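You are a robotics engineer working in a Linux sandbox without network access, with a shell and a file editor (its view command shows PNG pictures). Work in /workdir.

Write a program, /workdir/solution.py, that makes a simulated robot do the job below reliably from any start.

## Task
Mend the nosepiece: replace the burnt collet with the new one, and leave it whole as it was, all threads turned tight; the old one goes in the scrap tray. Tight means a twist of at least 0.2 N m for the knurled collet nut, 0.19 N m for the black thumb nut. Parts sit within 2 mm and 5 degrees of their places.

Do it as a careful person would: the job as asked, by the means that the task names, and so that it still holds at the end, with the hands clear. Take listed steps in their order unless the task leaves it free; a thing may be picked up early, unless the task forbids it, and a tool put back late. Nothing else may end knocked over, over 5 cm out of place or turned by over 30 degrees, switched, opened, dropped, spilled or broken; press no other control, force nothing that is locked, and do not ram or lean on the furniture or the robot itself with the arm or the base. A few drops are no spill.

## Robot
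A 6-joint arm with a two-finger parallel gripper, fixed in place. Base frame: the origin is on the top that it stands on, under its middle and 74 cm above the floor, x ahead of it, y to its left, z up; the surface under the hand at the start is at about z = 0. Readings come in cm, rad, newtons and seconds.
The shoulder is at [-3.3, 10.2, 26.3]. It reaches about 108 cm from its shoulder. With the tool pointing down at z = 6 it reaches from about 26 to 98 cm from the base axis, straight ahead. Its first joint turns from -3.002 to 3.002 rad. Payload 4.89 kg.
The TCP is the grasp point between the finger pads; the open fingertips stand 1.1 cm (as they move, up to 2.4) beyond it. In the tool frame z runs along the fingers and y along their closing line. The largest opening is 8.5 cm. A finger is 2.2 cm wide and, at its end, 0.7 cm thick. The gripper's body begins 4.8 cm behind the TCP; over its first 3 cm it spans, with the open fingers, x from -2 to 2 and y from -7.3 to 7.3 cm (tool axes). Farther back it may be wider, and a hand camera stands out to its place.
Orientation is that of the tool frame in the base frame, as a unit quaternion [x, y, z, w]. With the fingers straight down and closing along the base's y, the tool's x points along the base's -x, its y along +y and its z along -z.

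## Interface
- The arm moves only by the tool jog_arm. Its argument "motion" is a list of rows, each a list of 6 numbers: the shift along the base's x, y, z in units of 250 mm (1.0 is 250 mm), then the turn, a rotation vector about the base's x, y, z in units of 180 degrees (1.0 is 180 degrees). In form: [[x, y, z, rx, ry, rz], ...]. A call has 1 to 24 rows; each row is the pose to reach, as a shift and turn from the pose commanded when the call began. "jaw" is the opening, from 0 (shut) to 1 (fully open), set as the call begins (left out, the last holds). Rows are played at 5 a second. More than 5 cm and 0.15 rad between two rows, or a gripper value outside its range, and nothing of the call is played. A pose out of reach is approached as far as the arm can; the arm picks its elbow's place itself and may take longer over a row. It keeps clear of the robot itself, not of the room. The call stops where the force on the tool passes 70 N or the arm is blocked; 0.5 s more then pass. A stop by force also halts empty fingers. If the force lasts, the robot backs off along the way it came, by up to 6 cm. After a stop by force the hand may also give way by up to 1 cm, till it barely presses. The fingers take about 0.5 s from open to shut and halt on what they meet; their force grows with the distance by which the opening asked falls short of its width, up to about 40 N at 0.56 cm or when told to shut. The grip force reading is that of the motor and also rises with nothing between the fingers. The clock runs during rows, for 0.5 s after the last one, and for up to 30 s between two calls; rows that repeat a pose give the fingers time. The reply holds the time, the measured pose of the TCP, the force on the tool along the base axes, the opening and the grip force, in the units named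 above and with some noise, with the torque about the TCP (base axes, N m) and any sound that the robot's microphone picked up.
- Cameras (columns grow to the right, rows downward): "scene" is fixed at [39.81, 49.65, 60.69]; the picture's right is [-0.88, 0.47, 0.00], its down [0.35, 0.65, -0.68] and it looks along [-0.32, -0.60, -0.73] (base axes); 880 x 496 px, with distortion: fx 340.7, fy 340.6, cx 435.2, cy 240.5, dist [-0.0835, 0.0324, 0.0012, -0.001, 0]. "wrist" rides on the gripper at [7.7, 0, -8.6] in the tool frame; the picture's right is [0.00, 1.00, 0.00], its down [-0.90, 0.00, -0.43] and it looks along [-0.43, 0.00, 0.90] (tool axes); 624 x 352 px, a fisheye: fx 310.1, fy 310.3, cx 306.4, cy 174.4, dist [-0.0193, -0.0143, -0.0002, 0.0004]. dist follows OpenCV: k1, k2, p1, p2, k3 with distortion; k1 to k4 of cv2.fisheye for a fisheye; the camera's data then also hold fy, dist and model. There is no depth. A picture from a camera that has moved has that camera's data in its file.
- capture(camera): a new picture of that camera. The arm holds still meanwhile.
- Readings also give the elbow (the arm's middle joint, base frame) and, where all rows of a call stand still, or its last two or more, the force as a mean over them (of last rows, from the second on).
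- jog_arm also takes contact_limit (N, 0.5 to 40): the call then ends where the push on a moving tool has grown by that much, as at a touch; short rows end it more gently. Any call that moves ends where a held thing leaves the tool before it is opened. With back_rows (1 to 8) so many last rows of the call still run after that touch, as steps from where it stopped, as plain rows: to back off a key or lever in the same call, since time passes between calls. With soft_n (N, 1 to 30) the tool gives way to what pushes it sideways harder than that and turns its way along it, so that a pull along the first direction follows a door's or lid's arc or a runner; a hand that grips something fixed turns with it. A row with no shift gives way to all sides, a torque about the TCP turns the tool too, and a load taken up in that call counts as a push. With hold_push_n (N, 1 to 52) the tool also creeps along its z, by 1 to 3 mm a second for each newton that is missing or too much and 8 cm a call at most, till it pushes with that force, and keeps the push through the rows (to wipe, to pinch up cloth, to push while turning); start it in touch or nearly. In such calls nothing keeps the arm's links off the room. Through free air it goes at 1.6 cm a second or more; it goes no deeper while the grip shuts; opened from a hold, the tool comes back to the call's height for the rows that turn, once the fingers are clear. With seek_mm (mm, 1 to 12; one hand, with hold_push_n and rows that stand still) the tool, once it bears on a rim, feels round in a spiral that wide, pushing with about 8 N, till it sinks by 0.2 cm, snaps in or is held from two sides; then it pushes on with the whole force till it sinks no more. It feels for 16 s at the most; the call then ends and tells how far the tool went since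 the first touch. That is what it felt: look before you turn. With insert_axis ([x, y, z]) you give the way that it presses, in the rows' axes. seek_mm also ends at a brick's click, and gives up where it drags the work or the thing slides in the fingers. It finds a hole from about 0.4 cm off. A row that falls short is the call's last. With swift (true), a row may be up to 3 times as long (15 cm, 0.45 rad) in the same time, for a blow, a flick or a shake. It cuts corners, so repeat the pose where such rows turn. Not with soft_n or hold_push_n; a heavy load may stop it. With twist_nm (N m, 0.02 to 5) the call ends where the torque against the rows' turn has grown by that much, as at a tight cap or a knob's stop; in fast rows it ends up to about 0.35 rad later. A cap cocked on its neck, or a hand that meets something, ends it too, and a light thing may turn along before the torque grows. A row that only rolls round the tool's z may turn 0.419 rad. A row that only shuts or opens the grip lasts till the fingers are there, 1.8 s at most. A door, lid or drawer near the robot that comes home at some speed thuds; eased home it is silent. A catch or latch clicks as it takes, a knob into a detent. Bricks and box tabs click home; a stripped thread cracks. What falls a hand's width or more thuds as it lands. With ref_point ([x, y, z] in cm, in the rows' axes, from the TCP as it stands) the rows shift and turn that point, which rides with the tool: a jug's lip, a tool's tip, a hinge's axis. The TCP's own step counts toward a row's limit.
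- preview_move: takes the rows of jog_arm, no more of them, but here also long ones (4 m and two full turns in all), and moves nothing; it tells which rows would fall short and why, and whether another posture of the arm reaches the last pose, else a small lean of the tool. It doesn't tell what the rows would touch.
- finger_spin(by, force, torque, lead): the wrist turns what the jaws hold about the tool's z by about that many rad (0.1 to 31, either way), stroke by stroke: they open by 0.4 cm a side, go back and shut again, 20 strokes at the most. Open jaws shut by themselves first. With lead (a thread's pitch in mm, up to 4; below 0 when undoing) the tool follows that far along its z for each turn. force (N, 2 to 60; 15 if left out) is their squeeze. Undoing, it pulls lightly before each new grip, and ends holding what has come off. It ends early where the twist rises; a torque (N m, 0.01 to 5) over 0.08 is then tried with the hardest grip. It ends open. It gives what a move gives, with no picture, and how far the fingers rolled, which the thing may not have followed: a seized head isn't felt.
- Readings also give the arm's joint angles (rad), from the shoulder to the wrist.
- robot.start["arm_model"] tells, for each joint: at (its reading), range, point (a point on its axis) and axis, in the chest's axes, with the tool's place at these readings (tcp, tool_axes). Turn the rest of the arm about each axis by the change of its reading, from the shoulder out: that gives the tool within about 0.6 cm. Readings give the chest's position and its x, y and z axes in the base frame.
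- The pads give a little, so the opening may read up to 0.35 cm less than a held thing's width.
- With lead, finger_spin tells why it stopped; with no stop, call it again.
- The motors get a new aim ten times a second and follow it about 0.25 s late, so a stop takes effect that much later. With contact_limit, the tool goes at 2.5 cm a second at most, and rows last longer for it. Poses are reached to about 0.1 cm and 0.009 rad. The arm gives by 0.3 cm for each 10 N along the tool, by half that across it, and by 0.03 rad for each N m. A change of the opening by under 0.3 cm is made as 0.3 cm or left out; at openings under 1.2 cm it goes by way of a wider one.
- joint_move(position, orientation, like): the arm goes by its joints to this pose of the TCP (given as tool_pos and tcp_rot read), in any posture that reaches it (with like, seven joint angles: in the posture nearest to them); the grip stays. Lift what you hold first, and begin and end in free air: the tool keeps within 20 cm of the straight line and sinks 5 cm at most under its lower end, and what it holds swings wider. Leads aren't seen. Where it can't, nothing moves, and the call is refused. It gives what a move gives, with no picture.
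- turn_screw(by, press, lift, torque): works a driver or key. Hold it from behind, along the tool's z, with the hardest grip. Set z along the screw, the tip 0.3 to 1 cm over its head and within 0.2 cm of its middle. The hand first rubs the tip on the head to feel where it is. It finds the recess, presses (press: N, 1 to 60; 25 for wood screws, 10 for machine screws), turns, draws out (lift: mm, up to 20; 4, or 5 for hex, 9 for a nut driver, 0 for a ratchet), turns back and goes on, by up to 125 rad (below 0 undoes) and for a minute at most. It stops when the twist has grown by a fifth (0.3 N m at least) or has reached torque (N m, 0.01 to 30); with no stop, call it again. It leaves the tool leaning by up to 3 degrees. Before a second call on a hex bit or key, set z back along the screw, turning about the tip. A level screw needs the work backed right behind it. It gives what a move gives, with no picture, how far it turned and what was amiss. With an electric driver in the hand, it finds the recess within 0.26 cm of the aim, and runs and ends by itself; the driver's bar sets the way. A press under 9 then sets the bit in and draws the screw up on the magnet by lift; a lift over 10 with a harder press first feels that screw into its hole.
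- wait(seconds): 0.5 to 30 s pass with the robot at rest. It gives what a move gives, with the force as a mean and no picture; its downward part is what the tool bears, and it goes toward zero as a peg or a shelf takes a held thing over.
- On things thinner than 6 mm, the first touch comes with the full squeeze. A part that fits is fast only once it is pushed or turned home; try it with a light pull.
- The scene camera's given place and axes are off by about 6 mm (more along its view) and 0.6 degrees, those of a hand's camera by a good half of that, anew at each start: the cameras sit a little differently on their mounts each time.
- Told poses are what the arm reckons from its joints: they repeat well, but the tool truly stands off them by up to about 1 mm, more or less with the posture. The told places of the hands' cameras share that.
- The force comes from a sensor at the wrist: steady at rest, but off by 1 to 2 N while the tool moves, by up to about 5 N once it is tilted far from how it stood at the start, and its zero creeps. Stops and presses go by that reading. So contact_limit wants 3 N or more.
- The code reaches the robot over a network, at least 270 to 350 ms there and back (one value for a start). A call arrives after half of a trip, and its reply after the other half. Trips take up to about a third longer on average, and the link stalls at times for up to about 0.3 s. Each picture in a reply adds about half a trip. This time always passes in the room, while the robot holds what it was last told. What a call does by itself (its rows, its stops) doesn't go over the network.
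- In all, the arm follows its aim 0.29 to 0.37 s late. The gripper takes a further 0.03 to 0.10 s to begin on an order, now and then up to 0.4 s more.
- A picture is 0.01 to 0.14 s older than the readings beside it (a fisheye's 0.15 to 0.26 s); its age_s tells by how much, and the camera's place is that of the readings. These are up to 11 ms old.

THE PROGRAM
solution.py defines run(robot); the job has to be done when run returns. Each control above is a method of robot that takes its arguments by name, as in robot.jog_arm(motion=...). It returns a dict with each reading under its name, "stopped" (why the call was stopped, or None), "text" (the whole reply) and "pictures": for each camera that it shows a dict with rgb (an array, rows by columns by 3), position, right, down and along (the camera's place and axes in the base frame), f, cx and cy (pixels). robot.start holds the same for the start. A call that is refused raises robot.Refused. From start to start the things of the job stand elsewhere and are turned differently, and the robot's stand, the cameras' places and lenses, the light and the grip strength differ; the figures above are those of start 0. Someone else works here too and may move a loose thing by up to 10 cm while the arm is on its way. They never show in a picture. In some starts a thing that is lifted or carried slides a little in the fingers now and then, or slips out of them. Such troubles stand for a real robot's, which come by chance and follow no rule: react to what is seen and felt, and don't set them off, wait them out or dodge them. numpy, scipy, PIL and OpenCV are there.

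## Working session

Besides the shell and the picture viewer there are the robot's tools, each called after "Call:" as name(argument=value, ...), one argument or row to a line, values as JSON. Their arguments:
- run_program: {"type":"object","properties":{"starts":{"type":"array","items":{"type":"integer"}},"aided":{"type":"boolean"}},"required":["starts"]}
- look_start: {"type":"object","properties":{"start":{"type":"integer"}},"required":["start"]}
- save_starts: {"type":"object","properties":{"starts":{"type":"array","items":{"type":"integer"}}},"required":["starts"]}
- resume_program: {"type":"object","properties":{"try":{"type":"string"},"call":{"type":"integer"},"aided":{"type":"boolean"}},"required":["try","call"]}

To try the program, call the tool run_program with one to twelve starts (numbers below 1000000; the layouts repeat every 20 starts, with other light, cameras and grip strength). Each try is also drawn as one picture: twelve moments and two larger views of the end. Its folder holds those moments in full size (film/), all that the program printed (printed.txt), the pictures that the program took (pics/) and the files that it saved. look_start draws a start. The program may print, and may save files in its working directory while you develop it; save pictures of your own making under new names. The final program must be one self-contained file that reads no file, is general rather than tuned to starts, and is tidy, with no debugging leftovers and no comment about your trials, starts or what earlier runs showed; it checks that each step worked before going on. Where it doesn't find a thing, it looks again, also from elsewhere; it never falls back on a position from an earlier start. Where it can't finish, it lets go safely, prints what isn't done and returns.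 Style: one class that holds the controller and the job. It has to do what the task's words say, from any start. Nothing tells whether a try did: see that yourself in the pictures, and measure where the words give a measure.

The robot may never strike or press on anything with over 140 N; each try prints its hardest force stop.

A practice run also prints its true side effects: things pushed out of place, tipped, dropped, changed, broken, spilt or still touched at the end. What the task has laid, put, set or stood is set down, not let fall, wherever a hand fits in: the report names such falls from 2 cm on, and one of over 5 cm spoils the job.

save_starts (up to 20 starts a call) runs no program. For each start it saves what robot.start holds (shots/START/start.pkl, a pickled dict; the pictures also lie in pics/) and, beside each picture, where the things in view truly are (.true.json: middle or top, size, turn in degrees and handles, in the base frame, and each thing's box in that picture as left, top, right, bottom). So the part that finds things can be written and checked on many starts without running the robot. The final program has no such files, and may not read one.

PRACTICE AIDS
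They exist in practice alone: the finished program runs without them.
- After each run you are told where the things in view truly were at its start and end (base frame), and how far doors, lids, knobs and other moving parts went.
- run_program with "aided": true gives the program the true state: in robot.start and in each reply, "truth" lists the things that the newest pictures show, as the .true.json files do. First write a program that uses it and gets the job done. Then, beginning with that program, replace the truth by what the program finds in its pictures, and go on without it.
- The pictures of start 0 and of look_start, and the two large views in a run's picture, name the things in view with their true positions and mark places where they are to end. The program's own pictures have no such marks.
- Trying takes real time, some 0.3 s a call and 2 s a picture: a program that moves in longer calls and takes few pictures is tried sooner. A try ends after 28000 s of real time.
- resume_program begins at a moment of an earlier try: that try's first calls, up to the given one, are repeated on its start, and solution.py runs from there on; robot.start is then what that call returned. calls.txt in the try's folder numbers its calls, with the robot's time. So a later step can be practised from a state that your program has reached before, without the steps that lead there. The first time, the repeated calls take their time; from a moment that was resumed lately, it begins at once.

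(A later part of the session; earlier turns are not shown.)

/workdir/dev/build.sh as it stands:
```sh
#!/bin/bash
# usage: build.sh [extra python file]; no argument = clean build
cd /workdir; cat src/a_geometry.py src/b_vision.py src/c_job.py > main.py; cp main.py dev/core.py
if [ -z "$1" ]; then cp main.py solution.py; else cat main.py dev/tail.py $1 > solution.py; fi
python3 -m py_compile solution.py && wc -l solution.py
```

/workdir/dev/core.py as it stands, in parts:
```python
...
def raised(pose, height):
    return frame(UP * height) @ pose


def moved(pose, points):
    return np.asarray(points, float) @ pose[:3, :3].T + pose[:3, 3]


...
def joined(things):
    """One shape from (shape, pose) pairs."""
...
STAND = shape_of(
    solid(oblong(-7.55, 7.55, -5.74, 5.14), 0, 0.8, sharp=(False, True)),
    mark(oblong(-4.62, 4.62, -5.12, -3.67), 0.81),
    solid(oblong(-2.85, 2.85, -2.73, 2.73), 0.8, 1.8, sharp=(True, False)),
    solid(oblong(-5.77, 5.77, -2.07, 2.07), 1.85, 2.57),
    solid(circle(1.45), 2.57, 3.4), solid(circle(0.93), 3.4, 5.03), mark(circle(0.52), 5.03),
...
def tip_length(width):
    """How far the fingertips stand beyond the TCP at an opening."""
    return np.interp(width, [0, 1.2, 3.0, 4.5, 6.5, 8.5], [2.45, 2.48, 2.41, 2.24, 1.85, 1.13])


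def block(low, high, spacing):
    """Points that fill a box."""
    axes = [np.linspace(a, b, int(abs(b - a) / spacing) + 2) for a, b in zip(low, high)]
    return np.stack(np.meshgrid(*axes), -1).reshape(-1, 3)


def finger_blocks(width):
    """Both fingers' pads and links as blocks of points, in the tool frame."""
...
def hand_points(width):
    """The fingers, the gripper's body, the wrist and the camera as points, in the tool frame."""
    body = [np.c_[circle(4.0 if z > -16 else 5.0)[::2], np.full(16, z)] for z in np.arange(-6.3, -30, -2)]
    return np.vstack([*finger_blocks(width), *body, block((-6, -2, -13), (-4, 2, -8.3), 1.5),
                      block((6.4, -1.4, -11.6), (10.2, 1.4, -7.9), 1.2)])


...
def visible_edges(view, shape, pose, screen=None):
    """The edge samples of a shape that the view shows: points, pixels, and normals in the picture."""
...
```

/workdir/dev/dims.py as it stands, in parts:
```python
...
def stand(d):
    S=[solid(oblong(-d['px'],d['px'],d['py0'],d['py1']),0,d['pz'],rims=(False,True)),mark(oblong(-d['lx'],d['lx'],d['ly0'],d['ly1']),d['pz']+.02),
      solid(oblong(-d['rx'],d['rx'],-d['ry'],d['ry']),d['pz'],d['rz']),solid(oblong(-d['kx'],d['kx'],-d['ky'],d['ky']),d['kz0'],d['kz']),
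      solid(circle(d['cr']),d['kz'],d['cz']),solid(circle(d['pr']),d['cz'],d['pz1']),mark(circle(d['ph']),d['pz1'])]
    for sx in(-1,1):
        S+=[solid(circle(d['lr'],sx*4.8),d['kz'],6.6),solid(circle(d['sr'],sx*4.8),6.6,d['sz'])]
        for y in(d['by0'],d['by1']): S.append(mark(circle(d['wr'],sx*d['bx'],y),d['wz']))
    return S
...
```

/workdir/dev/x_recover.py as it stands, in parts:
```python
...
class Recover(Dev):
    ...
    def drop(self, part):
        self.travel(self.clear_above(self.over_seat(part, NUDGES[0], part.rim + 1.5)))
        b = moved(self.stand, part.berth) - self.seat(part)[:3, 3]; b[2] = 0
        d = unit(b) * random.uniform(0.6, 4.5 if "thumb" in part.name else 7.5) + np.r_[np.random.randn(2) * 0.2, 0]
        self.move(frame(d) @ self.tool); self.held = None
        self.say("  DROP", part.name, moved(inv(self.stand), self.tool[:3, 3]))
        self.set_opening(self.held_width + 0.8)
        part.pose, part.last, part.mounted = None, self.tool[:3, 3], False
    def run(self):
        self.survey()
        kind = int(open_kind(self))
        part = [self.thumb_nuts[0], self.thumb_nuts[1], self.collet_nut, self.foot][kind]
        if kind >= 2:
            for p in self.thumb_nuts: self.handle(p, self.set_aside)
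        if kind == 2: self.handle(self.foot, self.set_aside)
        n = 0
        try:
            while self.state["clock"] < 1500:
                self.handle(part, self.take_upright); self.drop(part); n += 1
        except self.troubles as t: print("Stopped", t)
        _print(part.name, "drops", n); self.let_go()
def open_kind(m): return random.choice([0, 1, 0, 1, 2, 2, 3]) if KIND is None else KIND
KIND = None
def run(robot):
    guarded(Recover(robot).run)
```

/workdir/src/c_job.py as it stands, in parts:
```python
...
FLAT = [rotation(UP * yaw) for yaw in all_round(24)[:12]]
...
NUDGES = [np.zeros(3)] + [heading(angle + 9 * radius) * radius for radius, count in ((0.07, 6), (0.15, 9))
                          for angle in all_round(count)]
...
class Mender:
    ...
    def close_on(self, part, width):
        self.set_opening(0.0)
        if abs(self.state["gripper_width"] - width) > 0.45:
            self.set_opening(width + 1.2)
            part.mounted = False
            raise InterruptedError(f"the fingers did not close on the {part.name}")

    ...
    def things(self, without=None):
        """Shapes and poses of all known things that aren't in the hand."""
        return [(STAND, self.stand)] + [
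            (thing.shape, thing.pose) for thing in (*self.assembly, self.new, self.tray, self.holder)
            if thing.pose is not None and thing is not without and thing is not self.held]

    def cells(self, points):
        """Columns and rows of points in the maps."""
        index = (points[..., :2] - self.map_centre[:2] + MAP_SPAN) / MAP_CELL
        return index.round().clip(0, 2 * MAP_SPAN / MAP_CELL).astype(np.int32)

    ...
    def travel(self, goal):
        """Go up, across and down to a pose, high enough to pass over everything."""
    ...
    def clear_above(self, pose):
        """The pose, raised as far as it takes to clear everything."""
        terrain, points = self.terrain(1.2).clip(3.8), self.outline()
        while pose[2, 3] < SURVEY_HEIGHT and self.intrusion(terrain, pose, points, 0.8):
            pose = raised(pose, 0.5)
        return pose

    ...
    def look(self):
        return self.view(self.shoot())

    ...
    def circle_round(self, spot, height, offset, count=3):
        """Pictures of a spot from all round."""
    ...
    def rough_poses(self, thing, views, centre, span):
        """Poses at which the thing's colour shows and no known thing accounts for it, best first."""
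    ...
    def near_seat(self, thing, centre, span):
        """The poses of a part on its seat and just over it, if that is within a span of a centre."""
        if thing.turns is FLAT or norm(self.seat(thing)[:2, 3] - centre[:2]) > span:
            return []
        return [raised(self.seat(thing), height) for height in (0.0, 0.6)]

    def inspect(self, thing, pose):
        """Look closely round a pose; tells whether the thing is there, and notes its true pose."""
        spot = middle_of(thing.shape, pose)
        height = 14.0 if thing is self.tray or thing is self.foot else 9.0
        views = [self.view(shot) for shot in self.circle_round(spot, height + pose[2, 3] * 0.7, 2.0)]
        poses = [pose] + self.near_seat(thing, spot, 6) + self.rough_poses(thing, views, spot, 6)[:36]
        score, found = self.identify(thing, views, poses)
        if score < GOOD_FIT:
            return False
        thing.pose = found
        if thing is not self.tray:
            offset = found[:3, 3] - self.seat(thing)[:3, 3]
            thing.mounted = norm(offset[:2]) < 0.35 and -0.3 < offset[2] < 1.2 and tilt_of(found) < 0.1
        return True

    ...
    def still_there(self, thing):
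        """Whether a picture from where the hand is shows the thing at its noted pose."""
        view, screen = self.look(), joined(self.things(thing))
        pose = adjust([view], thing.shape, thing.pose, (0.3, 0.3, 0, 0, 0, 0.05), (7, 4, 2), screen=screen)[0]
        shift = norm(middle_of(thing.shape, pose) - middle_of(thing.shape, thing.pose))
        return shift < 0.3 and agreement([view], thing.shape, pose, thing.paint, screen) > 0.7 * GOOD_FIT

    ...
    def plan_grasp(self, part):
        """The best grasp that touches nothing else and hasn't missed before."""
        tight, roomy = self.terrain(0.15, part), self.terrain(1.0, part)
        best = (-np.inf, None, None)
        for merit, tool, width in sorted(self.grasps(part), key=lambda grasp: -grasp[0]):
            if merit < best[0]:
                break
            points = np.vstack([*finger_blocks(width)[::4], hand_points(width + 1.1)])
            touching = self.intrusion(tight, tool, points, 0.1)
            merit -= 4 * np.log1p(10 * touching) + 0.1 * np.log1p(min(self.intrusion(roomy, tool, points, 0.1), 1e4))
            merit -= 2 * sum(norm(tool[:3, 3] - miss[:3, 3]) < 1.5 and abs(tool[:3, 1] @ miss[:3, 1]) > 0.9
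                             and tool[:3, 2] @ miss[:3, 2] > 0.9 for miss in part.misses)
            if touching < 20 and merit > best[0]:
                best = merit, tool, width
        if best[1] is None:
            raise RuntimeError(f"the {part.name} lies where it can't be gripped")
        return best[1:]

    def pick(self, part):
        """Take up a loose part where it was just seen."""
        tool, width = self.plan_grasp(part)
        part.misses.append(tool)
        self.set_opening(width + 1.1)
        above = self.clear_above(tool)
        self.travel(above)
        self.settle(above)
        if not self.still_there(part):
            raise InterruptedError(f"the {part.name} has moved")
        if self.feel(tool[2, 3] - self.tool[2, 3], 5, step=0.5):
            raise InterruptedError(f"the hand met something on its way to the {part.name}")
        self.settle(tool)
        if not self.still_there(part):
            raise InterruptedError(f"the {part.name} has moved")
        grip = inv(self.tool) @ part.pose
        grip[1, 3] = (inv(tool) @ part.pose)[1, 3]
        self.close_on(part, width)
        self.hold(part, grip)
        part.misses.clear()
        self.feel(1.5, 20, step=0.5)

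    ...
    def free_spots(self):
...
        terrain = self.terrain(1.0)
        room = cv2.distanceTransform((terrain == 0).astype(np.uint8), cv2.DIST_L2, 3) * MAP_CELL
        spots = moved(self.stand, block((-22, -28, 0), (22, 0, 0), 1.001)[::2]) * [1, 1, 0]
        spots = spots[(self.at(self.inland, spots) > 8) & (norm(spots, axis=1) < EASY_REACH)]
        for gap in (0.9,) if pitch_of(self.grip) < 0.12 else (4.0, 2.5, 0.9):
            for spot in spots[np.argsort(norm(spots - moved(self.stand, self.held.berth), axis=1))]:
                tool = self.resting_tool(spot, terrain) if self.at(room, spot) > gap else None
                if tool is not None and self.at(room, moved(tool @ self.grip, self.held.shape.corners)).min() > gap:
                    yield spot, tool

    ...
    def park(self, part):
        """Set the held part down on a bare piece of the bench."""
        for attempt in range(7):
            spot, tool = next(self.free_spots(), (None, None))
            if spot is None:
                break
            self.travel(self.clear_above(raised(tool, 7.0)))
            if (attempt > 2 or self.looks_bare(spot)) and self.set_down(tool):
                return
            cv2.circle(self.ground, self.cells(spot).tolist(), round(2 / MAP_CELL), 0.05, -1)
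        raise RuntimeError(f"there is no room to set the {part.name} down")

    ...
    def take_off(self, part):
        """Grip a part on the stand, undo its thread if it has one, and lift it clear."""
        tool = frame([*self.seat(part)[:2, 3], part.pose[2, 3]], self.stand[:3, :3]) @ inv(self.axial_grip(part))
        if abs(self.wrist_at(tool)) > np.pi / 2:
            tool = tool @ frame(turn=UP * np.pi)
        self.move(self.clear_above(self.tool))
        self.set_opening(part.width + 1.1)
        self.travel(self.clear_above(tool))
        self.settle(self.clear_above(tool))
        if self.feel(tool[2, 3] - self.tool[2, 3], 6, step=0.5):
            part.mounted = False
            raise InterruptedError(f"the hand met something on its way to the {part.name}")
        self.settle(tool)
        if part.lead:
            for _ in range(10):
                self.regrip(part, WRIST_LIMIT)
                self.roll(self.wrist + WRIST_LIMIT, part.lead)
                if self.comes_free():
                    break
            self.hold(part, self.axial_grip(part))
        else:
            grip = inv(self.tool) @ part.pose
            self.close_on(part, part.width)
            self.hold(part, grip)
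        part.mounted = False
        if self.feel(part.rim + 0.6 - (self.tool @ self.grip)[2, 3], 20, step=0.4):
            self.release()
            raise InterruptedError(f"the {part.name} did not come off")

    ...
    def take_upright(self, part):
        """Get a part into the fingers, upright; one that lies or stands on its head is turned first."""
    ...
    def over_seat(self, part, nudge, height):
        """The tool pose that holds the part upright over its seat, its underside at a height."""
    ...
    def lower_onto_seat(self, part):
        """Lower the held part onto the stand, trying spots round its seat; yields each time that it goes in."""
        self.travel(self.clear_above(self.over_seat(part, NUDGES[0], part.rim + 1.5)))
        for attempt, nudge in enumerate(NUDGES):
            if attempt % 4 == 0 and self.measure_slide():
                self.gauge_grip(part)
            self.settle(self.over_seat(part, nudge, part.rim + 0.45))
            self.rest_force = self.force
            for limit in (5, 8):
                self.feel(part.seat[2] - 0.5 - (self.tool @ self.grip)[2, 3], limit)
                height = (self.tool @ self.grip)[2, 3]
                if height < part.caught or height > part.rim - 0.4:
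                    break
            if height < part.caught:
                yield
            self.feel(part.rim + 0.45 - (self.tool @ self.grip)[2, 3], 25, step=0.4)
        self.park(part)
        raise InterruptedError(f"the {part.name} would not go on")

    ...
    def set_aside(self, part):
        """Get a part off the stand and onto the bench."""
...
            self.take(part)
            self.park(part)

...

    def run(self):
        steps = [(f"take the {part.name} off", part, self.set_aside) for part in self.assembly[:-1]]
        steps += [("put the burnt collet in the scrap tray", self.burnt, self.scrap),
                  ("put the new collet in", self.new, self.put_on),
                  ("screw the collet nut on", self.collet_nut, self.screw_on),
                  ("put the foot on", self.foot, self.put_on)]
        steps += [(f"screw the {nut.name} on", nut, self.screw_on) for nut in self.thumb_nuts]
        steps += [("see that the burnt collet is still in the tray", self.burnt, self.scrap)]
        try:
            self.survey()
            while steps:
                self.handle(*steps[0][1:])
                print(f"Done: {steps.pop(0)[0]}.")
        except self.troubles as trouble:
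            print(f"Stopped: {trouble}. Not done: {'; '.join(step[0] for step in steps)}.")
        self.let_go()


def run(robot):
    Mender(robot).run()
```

View /workdir/viz/g.png

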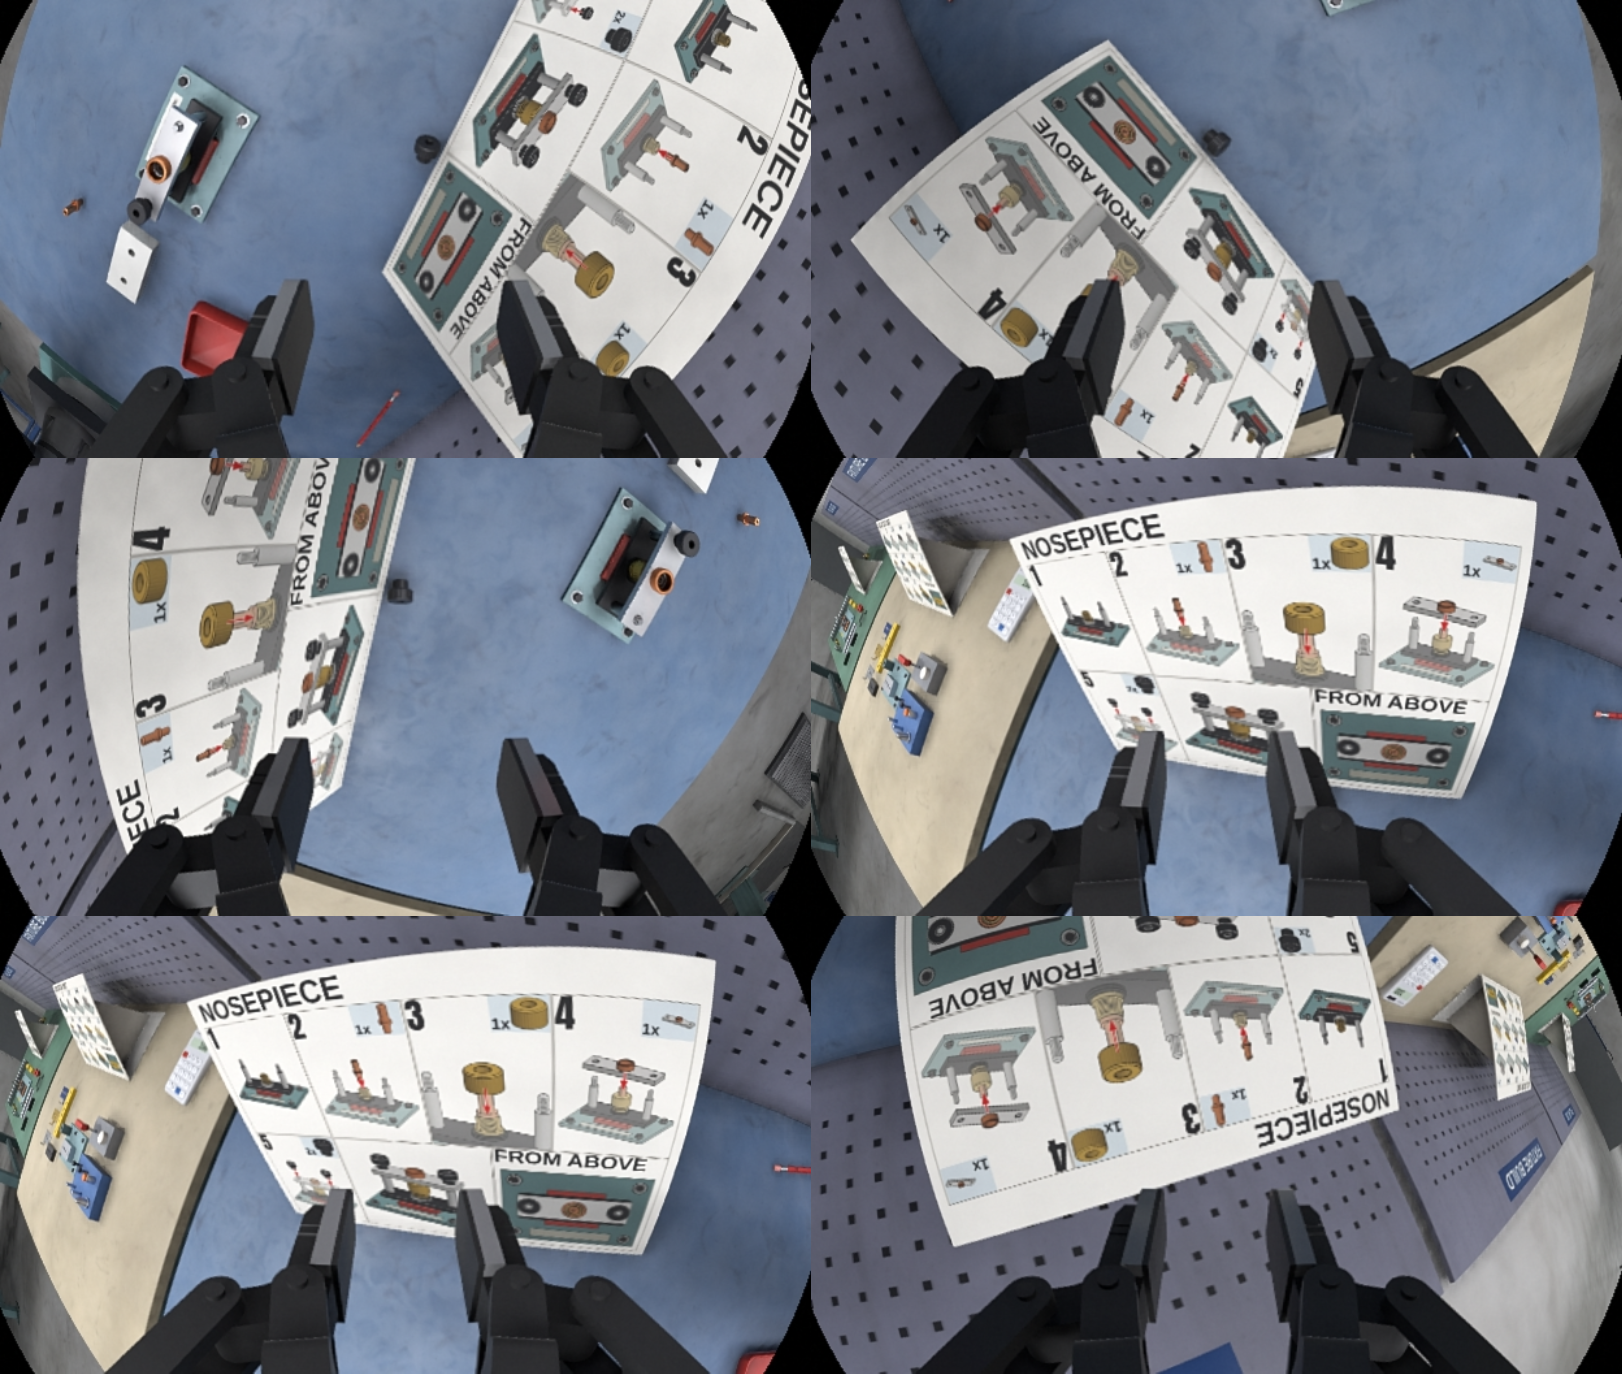

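```bash
cd /workdir && python3 - <<'E'
p='src/c_job.py'; s=open(p).read()
def rep(a,b):
    global s
    assert s.count(a)==1,(s.count(a),a)
    s=s.replace(a,b)
rep('''        if abs(self.state["gripper_width"] - width) > 0.45:''','''        if not -0.4 < self.state["gripper_width"] - width < 0.16:''')
rep('''        height = 14.0 if thing is self.tray or thing is self.foot else 9.0
        views = [self.view(shot) for shot in self.circle_round(spot, height + pose[2, 3] * 0.7, 2.0)]
        poses = [pose] + self.near_seat(thing, spot, 6) + self.rough_poses(thing, views, spot, 6)[:36]
''','''        height, span = (14.0, 12.0) if thing.turns is FLAT or thing is self.foot else (9.0, 6.0)
        views = [self.view(shot) for shot in self.circle_round(spot, height + pose[2, 3] * 0.7, 2.0)]
        poses = [pose] + self.near_seat(thing, spot, span) + self.rough_poses(thing, views, spot, span)[:36]
''')
rep("        if thing is not self.tray:\n","        if thing.turns is not FLAT:\n")
rep('''        """Whether a picture from where the hand is shows the thing at its noted pose."""
        view, screen = self.look(), joined(self.things(thing))
''','''        """Whether the thing is at its noted pose, as far as a picture from where the hand is can tell."""
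        view, screen = self.look(), joined(self.things(thing))
        if len(visible_edges(view, thing.shape, thing.pose, screen)[0]) < 25:
            return True
''')
rep('''            points = np.vstack([*finger_blocks(width)[::4], hand_points(width + 1.1)])
''','''            swept = block((-1.1, -width / 2, tip_length(width) - 0.8), (1.1, width / 2, tip_length(width)), 0.35)
            points = np.vstack([swept, hand_points(width + 1.1)])
''')
rep('''        """Take up a loose part where it was just seen."""
''','''        """Take up a loose part where it was just seen; what lies next to it may have been shoved aside."""
        for other in (self.tray, self.holder):
            if other.pose is not None and self.is_near(part, other.shape, other.pose, 1.5):
                self.inspect(other, other.pose)
''')
rep('''    def cells(self, points):''','''    def is_near(self, part, shape, pose, gap):
        """Whether a part reaches to within a gap of a shape's footprint."""
        points = moved(inv(pose) @ part.pose, part.shape.corners)[:, :2]
        return (abs(points) < abs(shape.corners[:, :2]).max(0) + gap).all(1).any()

    def cells(self, points):''')
rep("if self.held or (abs(moved(inv(self.stand), moved(part.pose, part.shape.corners)))[:, :2] < [8.5, 6.5]).all(1).any():",
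    "if self.held or self.is_near(part, STAND, self.stand, 0.8):")
rep('''        """Spots beside and before the stand with room for the held part, the nearest to its berth first."""
        terrain = self.terrain(1.0)
''','''        """Spots beside and before the stand with room for the held part.

        First come those nearest to the hand or, if that is over the stand, to the part's berth.
        """
        terrain, here = self.terrain(1.0), (self.tool @ self.grip)[:3, 3] * [1, 1, 0]
        aim = moved(self.stand, self.held.berth) if norm(here - self.stand[:3, 3]) < 7 else here
''')
rep("norm(spots - moved(self.stand, self.held.berth), axis=1)","norm(spots - aim, axis=1)")
rep("self.travel(self.clear_above(raised(tool, 7.0)))","self.travel(self.clear_above(tool))")
open(p,'w').write(s)
E
sed -i 's/self.handle(part, self.take_upright); self.drop(part); n += 1/self.handle(part, self.both); n += 1/' dev/x_recover.py
python3 - <<'E'
p='/workdir/dev/x_recover.py'; s=open(p).read()
s=s.replace("    def run(self):","    def both(self, part): self.take_upright(part); self.drop(part)\n    def run(self):",1)
s=s.replace("part = [self.thumb_nuts[0], self.thumb_nuts[1], self.collet_nut, self.foot][kind]","part = [self.thumb_nuts[0], self.thumb_nuts[1], self.collet_nut, self.foot, self.new][kind]")
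s=s.replace("if kind >= 2:","if kind in (2, 3):")
s=s.replace("        self.travel(self.clear_above(self.over_seat(part, NUDGES[0], part.rim + 1.5)))","        self.travel(self.clear_above(self.over_seat(part, NUDGES[0], part.rim + 1.5)))")
s=s.replace("def open_kind(m): return random.choice([0, 1, 0, 1, 2, 2, 3]) if KIND is None else KIND","def open_kind(m):\n    import os\n    return random.choice([0, 1, 1, 2, 3, 3, 4, 4])")
open(p,'w').write(s)
E
dev/build.sh dev/x_recover.py
```

```text
1446 solution.py
```

Call:
run_program(
  starts=[3,4,6,7,8,10,11,14],
  aided=true,
)

```text
start 3: the program ran to its end; ended at 1520 s after 715 calls; force stops 0; side effects: none; picture: runs/020_start3/film.png
truly, at the start (base frame, cm): new collet middle [75.3, 15.3, 2.0], turned -63.0 degrees; aluminium foot middle [75.0, 5.0, 7.6], turned -180.0 degrees; knurled collet nut middle [75.0, 5.0, 5.1], turned -180.0 degrees; black thumb nut middle [79.8, 5.0, 8.6], turned -180.0 degrees; black thumb nut middle [70.2, 5.0, 8.6], turned -180.0 degrees; gun scrap top [58.2, -14.5, 0.4], turned -165.0 degrees; white collet holder middle [55.0, 7.0, 1.1], turned 180.0 degrees
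truly, at the end (base frame, cm): new collet middle [65.1, 26.2, 0.8], turned 156.0 degrees; aluminium foot middle [75.0, 5.0, 7.6], turned -180.0 degrees; knurled collet nut middle [75.0, 5.0, 5.1], turned -180.0 degrees; black thumb nut middle [79.8, 5.0, 8.6], turned -180.0 degrees; black thumb nut middle [70.2, 5.0, 8.6], turned -180.0 degrees; burnt collet middle [75.0, 5.0, 5.6], turned -180.0 degrees; gun scrap top [58.2, -14.5, 0.4], turned -165.0 degrees; white collet holder middle [55.0, 7.0, 1.1], turned 180.0 degrees; scrap tray middle [58.2, -14.5, 1.5], turned -165.0 degrees; leaflet middle [96.5, -20.5, 13.3], turned 165.0 degrees
Trying again: the new collet slipped out of the fingers.
Trying again: the new collet slipped out of the fingers.
new collet drops 7

start 4: the program ran to its end; ended at 591 s after 268 calls; force stops 0; side effects: none; picture: runs/020_start4/film.png
truly, at the start (base frame, cm): new collet middle [57.5, 4.4, 2.0], turned 78.0 degrees; aluminium foot middle [75.0, -5.0, 7.6], turned -180.0 degrees; knurled collet nut middle [75.0, -5.0, 5.1], turned -180.0 degrees; black thumb nut middle [79.8, -5.0, 8.6], turned -180.0 degrees; black thumb nut middle [70.2, -5.0, 8.6], turned -180.0 degrees; gun scrap top [62.3, -17.9, 0.4], turned 146.0 degrees; white collet holder middle [55.0, -3.0, 1.1], turned 180.0 degrees
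truly, at the end (base frame, cm): new collet middle [57.5, 4.4, 2.0], turned 78.0 degrees; aluminium foot middle [75.0, 3.3, 1.0], turned 176.0 degrees; knurled collet nut middle [75.0, -5.0, 5.1], turned -180.0 degrees; black thumb nut middle [85.9, -4.9, 1.1], turned 149.0 degrees; black thumb nut middle [64.0, -5.0, 1.1], turned 144.0 degrees; burnt collet middle [75.0, -5.0, 5.6], turned -180.0 degrees; gun scrap top [62.3, -17.9, 0.4], turned 146.0 degrees; white collet holder middle [55.0, -3.0, 1.1], turned 180.0 degrees; scrap tray middle [62.3, -17.9, 1.5], turned 146.0 degrees
Trying again: the left thumb nut slipped out of the fingers.
Stopped the foot lies where it can't be gripped
foot drops 3

start 6: the program ran to its end; ended at 1120 s after 503 calls; force stops 0; side effects: none; picture: runs/020_start6/film.png
truly, at the start (base frame, cm): new collet middle [58.8, 15.1, 0.8], turned 167.0 degrees; aluminium foot middle [75.0, 0.0, 7.6], turned -180.0 degrees; knurled collet nut middle [75.0, 0.0, 5.1], turned -180.0 degrees; black thumb nut middle [79.8, 0.0, 8.6], turned -180.0 degrees; black thumb nut middle [70.2, 0.0, 8.6], turned -180.0 degrees; gun scrap top [53.8, -5.7, 0.4], turned 176.0 degrees; scrap tray middle [53.8, -5.7, 1.5], turned 176.0 degrees; two-way radio middle [28.0, -39.0, 9.3], turned -168.0 degrees; pencil middle [51.0, -42.0, 0.4], turned -168.0 degrees; white collet holder middle [58.0, 7.0, 1.1], turned 165.0 degrees
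truly, at the end (base frame, cm): new collet middle [58.8, 15.1, 0.8], turned 167.0 degrees; aluminium foot middle [75.0, 10.7, 2.8], turned 8.0 degrees; knurled collet nut middle [75.0, 0.0, 5.1], turned -180.0 degrees; black thumb nut middle [86.2, 0.1, 1.1], turned 141.0 degrees; black thumb nut middle [68.3, 10.1, 1.1], turned -123.0 degrees; burnt collet middle [75.0, 0.0, 5.6], turned -180.0 degrees; gun scrap top [53.8, -5.7, 0.4], turned 176.0 degrees; white collet holder middle [58.0, 7.0, 1.1], turned 165.0 degrees; scrap tray middle [53.8, -5.7, 1.5], turned 176.0 degrees; leaflet middle [92.0, -28.4, 13.3], turned 174.0 degrees
Stopped the foot is nowhere to be seen
foot drops 3

start 7: the program ran to its end; ended at 1585 s after 711 calls; force stops 0; side effects: none; picture: runs/020_start7/film.png
truly, at the start (base frame, cm): new collet middle [80.5, 23.0, 2.0], turned 122.0 degrees; aluminium foot middle [75.0, 10.0, 7.6], turned -180.0 degrees; knurled collet nut middle [75.0, 10.0, 5.1], turned -180.0 degrees; black thumb nut middle [79.8, 10.0, 8.6], turned -180.0 degrees; black thumb nut middle [70.2, 10.0, 8.6], turned -180.0 degrees; gun scrap top [55.0, 0.3, 0.4], turned -1.0 degrees
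truly, at the end (base frame, cm): new collet middle [83.5, 30.5, 0.8], turned 11.0 degrees; aluminium foot middle [74.6, 18.5, 1.0], turned -174.0 degrees; knurled collet nut middle [75.0, 10.0, 5.1], turned -180.0 degrees; black thumb nut middle [90.0, 13.1, 1.3], turned -150.0 degrees; black thumb nut middle [64.0, 10.0, 1.1], turned 146.0 degrees; burnt collet middle [75.0, 10.0, 5.6], turned -180.0 degrees; gun scrap top [55.0, 0.3, 0.4], turned -1.0 degrees; white collet holder middle [55.0, 12.0, 1.1], turned 180.0 degrees; scrap tray middle [55.0, 0.3, 1.5], turned -1.0 degrees; leaflet middle [101.2, -13.5, 13.3], turned -178.0 degrees
Trying again: the left thumb nut slipped out of the fingers.
Trying again: the foot slipped out of the fingers.
Trying again: the foot slipped out of the fingers.
Trying again: the hand met something on its way to the foot.
Trying again: the hand met something on its way to the foot.
Trying again: the hand met something on its way to the foot.
Trying again: the hand met something on its way to the foot.
Trying again: the hand met something on its way to the foot.
Trying again: the hand met something on its way to the foot.
Trying again: the hand met something on its way to the foot.
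Trying again: the hand met something on its way to the foot.
Trying again: the hand met something on its way to the foot.
Trying again: the hand met something on its way to the foot.
Trying again: the hand met something on its way to the foot.
Trying again: the hand met something on its way to the foot.
Stopped the foot could not be handled
foot drops 4

start 8: the program ran to its end; ended at 810 s after 362 calls; force stops 0; side effects: none; picture: runs/020_start8/film.png
truly, at the start (base frame, cm): new collet middle [89.3, -15.4, 2.0], turned -151.0 degrees; aluminium foot middle [75.0, -10.0, 7.6], turned -180.0 degrees; knurled collet nut middle [75.0, -10.0, 5.1], turned -180.0 degrees; black thumb nut middle [79.8, -10.0, 8.6], turned -180.0 degrees; black thumb nut middle [70.2, -10.0, 8.6], turned -180.0 degrees; gun scrap top [54.9, -23.6, 0.4], turned 175.0 degrees; white collet holder middle [55.0, -8.0, 1.1], turned -180.0 degrees
truly, at the end (base frame, cm): new collet middle [89.3, -15.4, 2.0], turned -151.0 degrees; aluminium foot middle [69.2, 4.9, 1.5], turned 105.0 degrees; knurled collet nut middle [75.0, -10.0, 5.1], turned -180.0 degrees; black thumb nut middle [85.9, -10.0, 1.1], turned 143.0 degrees; black thumb nut middle [63.9, -9.9, 1.1], turned 135.0 degrees; burnt collet middle [75.0, -10.0, 5.6], turned -180.0 degrees; gun scrap top [54.9, -23.6, 0.4], turned 175.0 degrees; white collet holder middle [55.0, -8.0, 1.1], turned -180.0 degrees; scrap tray middle [54.9, -23.6, 1.5], turned 175.0 degrees; leaflet middle [85.1, -35.9, 13.3], turned -178.0 degrees
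Stopped the foot lies where it can't be gripped
foot drops 5

start 10: the program ran to its end; ended at 857 s after 405 calls; force stops 0; side effects: gun nut on the floor; picture: runs/020_start10/film.png
truly, at the start (base frame, cm): new collet middle [70.8, -15.1, 2.0], turned 178.0 degrees; aluminium foot middle [75.0, 0.0, 7.6], turned -180.0 degrees; knurled collet nut middle [75.0, 0.0, 5.1], turned -180.0 degrees; black thumb nut middle [79.8, 0.0, 8.6], turned -180.0 degrees; black thumb nut middle [70.2, 0.0, 8.6], turned -180.0 degrees; gun scrap top [52.4, -10.7, 0.4], turned -152.0 degrees; white collet holder middle [55.0, 2.0, 1.1], turned -180.0 degrees; scrap tray middle [52.4, -10.7, 1.5], turned -152.0 degrees
truly, at the end (base frame, cm): new collet middle [70.8, -15.1, 2.0], turned 178.0 degrees; aluminium foot middle [76.9, 21.9, 1.0], turned 180.0 degrees; knurled collet nut middle [133.5, 131.2, -72.5], turned 48.0 degrees; black thumb nut middle [86.1, 0.0, 1.1], turned 137.0 degrees; black thumb nut middle [64.0, 0.0, 1.1], turned 140.0 degrees; burnt collet middle [75.0, 0.0, 5.6], turned 179.0 degrees; gun scrap top [52.4, -10.7, 0.4], turned -152.0 degrees; scrap tray middle [52.4, -10.7, 1.5], turned -152.0 degrees; white collet holder middle [55.0, 2.0, 1.1], turned -180.0 degrees; pencil middle [51.0, -42.0, 0.4], turned -168.0 degrees; leaflet middle [90.4, -30.9, 13.3], turned -178.0 degrees
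Stopped the collet nut is nowhere to be seen
collet nut drops 4

start 11: the program ran to its end; ended at 367 s after 160 calls; force stops 0; side effects: none; picture: runs/020_start11/film.png
truly, at the start (base frame, cm): new collet middle [71.4, -5.8, 2.0], turned 115.0 degrees; aluminium foot middle [75.0, 0.0, 7.6], turned -180.0 degrees; knurled collet nut middle [75.0, 0.0, 5.1], turned -180.0 degrees; black thumb nut middle [79.8, 0.0, 8.6], turned -180.0 degrees; black thumb nut middle [70.2, 0.0, 8.6], turned -180.0 degrees; gun scrap top [60.5, -18.2, 0.4], turned -178.0 degrees; two-way radio middle [28.0, -39.0, 9.3], turned -168.0 degrees; pencil middle [51.0, -42.0, 0.4], turned -168.0 degrees
truly, at the end (base frame, cm): new collet middle [81.5, -20.6, 0.8], turned -165.0 degrees; aluminium foot middle [75.0, 0.0, 7.6], turned -180.0 degrees; knurled collet nut middle [75.0, 0.0, 5.1], turned -180.0 degrees; black thumb nut middle [79.8, 0.0, 8.6], turned -180.0 degrees; black thumb nut middle [70.2, 0.0, 8.6], turned -180.0 degrees; gun scrap top [60.5, -18.2, 0.4], turned -178.0 degrees; leaflet middle [103.5, -24.0, 13.3], turned 169.0 degrees; scrap tray middle [60.5, -18.2, 1.5], turned -178.0 degrees
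Trying again: the new collet slipped out of the fingers.
Stopped the new collet is nowhere to be seen
new collet drops 0

start 14: the program ran to its end; ended at 1019 s after 432 calls; force stops 0; side effects: none; picture: runs/020_start14/film.png
truly, at the start (base frame, cm): new collet middle [55.0, 16.6, 2.0], turned 110.0 degrees; aluminium foot middle [75.0, 0.0, 7.6], turned -180.0 degrees; knurled collet nut middle [75.0, 0.0, 5.1], turned -180.0 degrees; black thumb nut middle [79.8, 0.0, 8.6], turned -180.0 degrees; black thumb nut middle [70.2, 0.0, 8.6], turned -180.0 degrees; gun scrap top [53.7, -13.8, 0.4], turned -175.0 degrees; two-way radio middle [28.0, -39.0, 9.3], turned -168.0 degrees; pencil middle [51.0, -42.0, 0.4], turned -168.0 degrees; scrap tray middle [53.7, -13.8, 1.5], turned -175.0 degrees
truly, at the end (base frame, cm): new collet middle [55.0, 16.6, 2.0], turned 110.0 degrees; aluminium foot middle [74.9, 8.1, 2.3], turned 131.0 degrees; knurled collet nut middle [75.0, 0.0, 5.1], turned -180.0 degrees; black thumb nut middle [87.0, 0.8, 1.3], turned 112.0 degrees; black thumb nut middle [64.1, -0.1, 1.1], turned 135.0 degrees; burnt collet middle [75.0, 0.0, 5.6], turned -180.0 degrees; gun scrap top [53.7, -13.8, 0.4], turned -175.0 degrees; white collet holder middle [55.0, 2.0, 1.1], turned -180.0 degrees; scrap tray middle [53.7, -13.8, 1.5], turned -175.0 degrees
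Trying again: the left thumb nut slipped out of the fingers.
Trying again: the foot has moved.
Trying again: the foot slipped out of the fingers.
Stopped the foot is nowhere to be seen
foot drops 2
```

```bash
cd /workdir && ls runs | tail -30 && wc -l src/*.py dev/*.py && cat dev/build.sh
```

```text
017_start14
017_start15
017_start16
017_start17
017_start3
017_start5
017_start7
017_start8
018_start0
018_start13
018_start18
018_start19
018_start3
018_start9
019_start0
019_start1
019_start13
019_start16
019_start19
019_start2
019_start5
019_start9
020_start10
020_start11
020_start14
020_start3
020_start4
020_start6
020_start7
020_start8
   257 src/a_geometry.py
   231 src/b_vision.py
   846 src/c_job.py
   171 dev/aided1.py
    80 dev/base.py
    14 dev/camlib.py
    39 dev/cols.py
  1334 dev/core.py
    92 dev/dims.py
    68 dev/geo.py
    11 dev/handviz.py
     2 dev/logs.py
    48 dev/ov.py
    14 dev/sets.py
    15 dev/sheet.py
    12 dev/t1.py
    81 dev/tail.py
   152 dev/vis.py
    18 dev/x_drop.py
     2 dev/x_full.py
    31 dev/x_recover.py
     2 dev/x_survey.py
  3520 total
#!/bin/bash
# usage: build.sh [extra python file]; no argument = clean build
cd /workdir; cat src/a_geometry.py src/b_vision.py src/c_job.py > main.py; cp main.py dev/core.py
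if [ -z "$1" ]; then cp main.py solution.py; else cat main.py dev/tail.py $1 > solution.py; fi
python3 -m py_compile solution.py && wc -l solution.py
```

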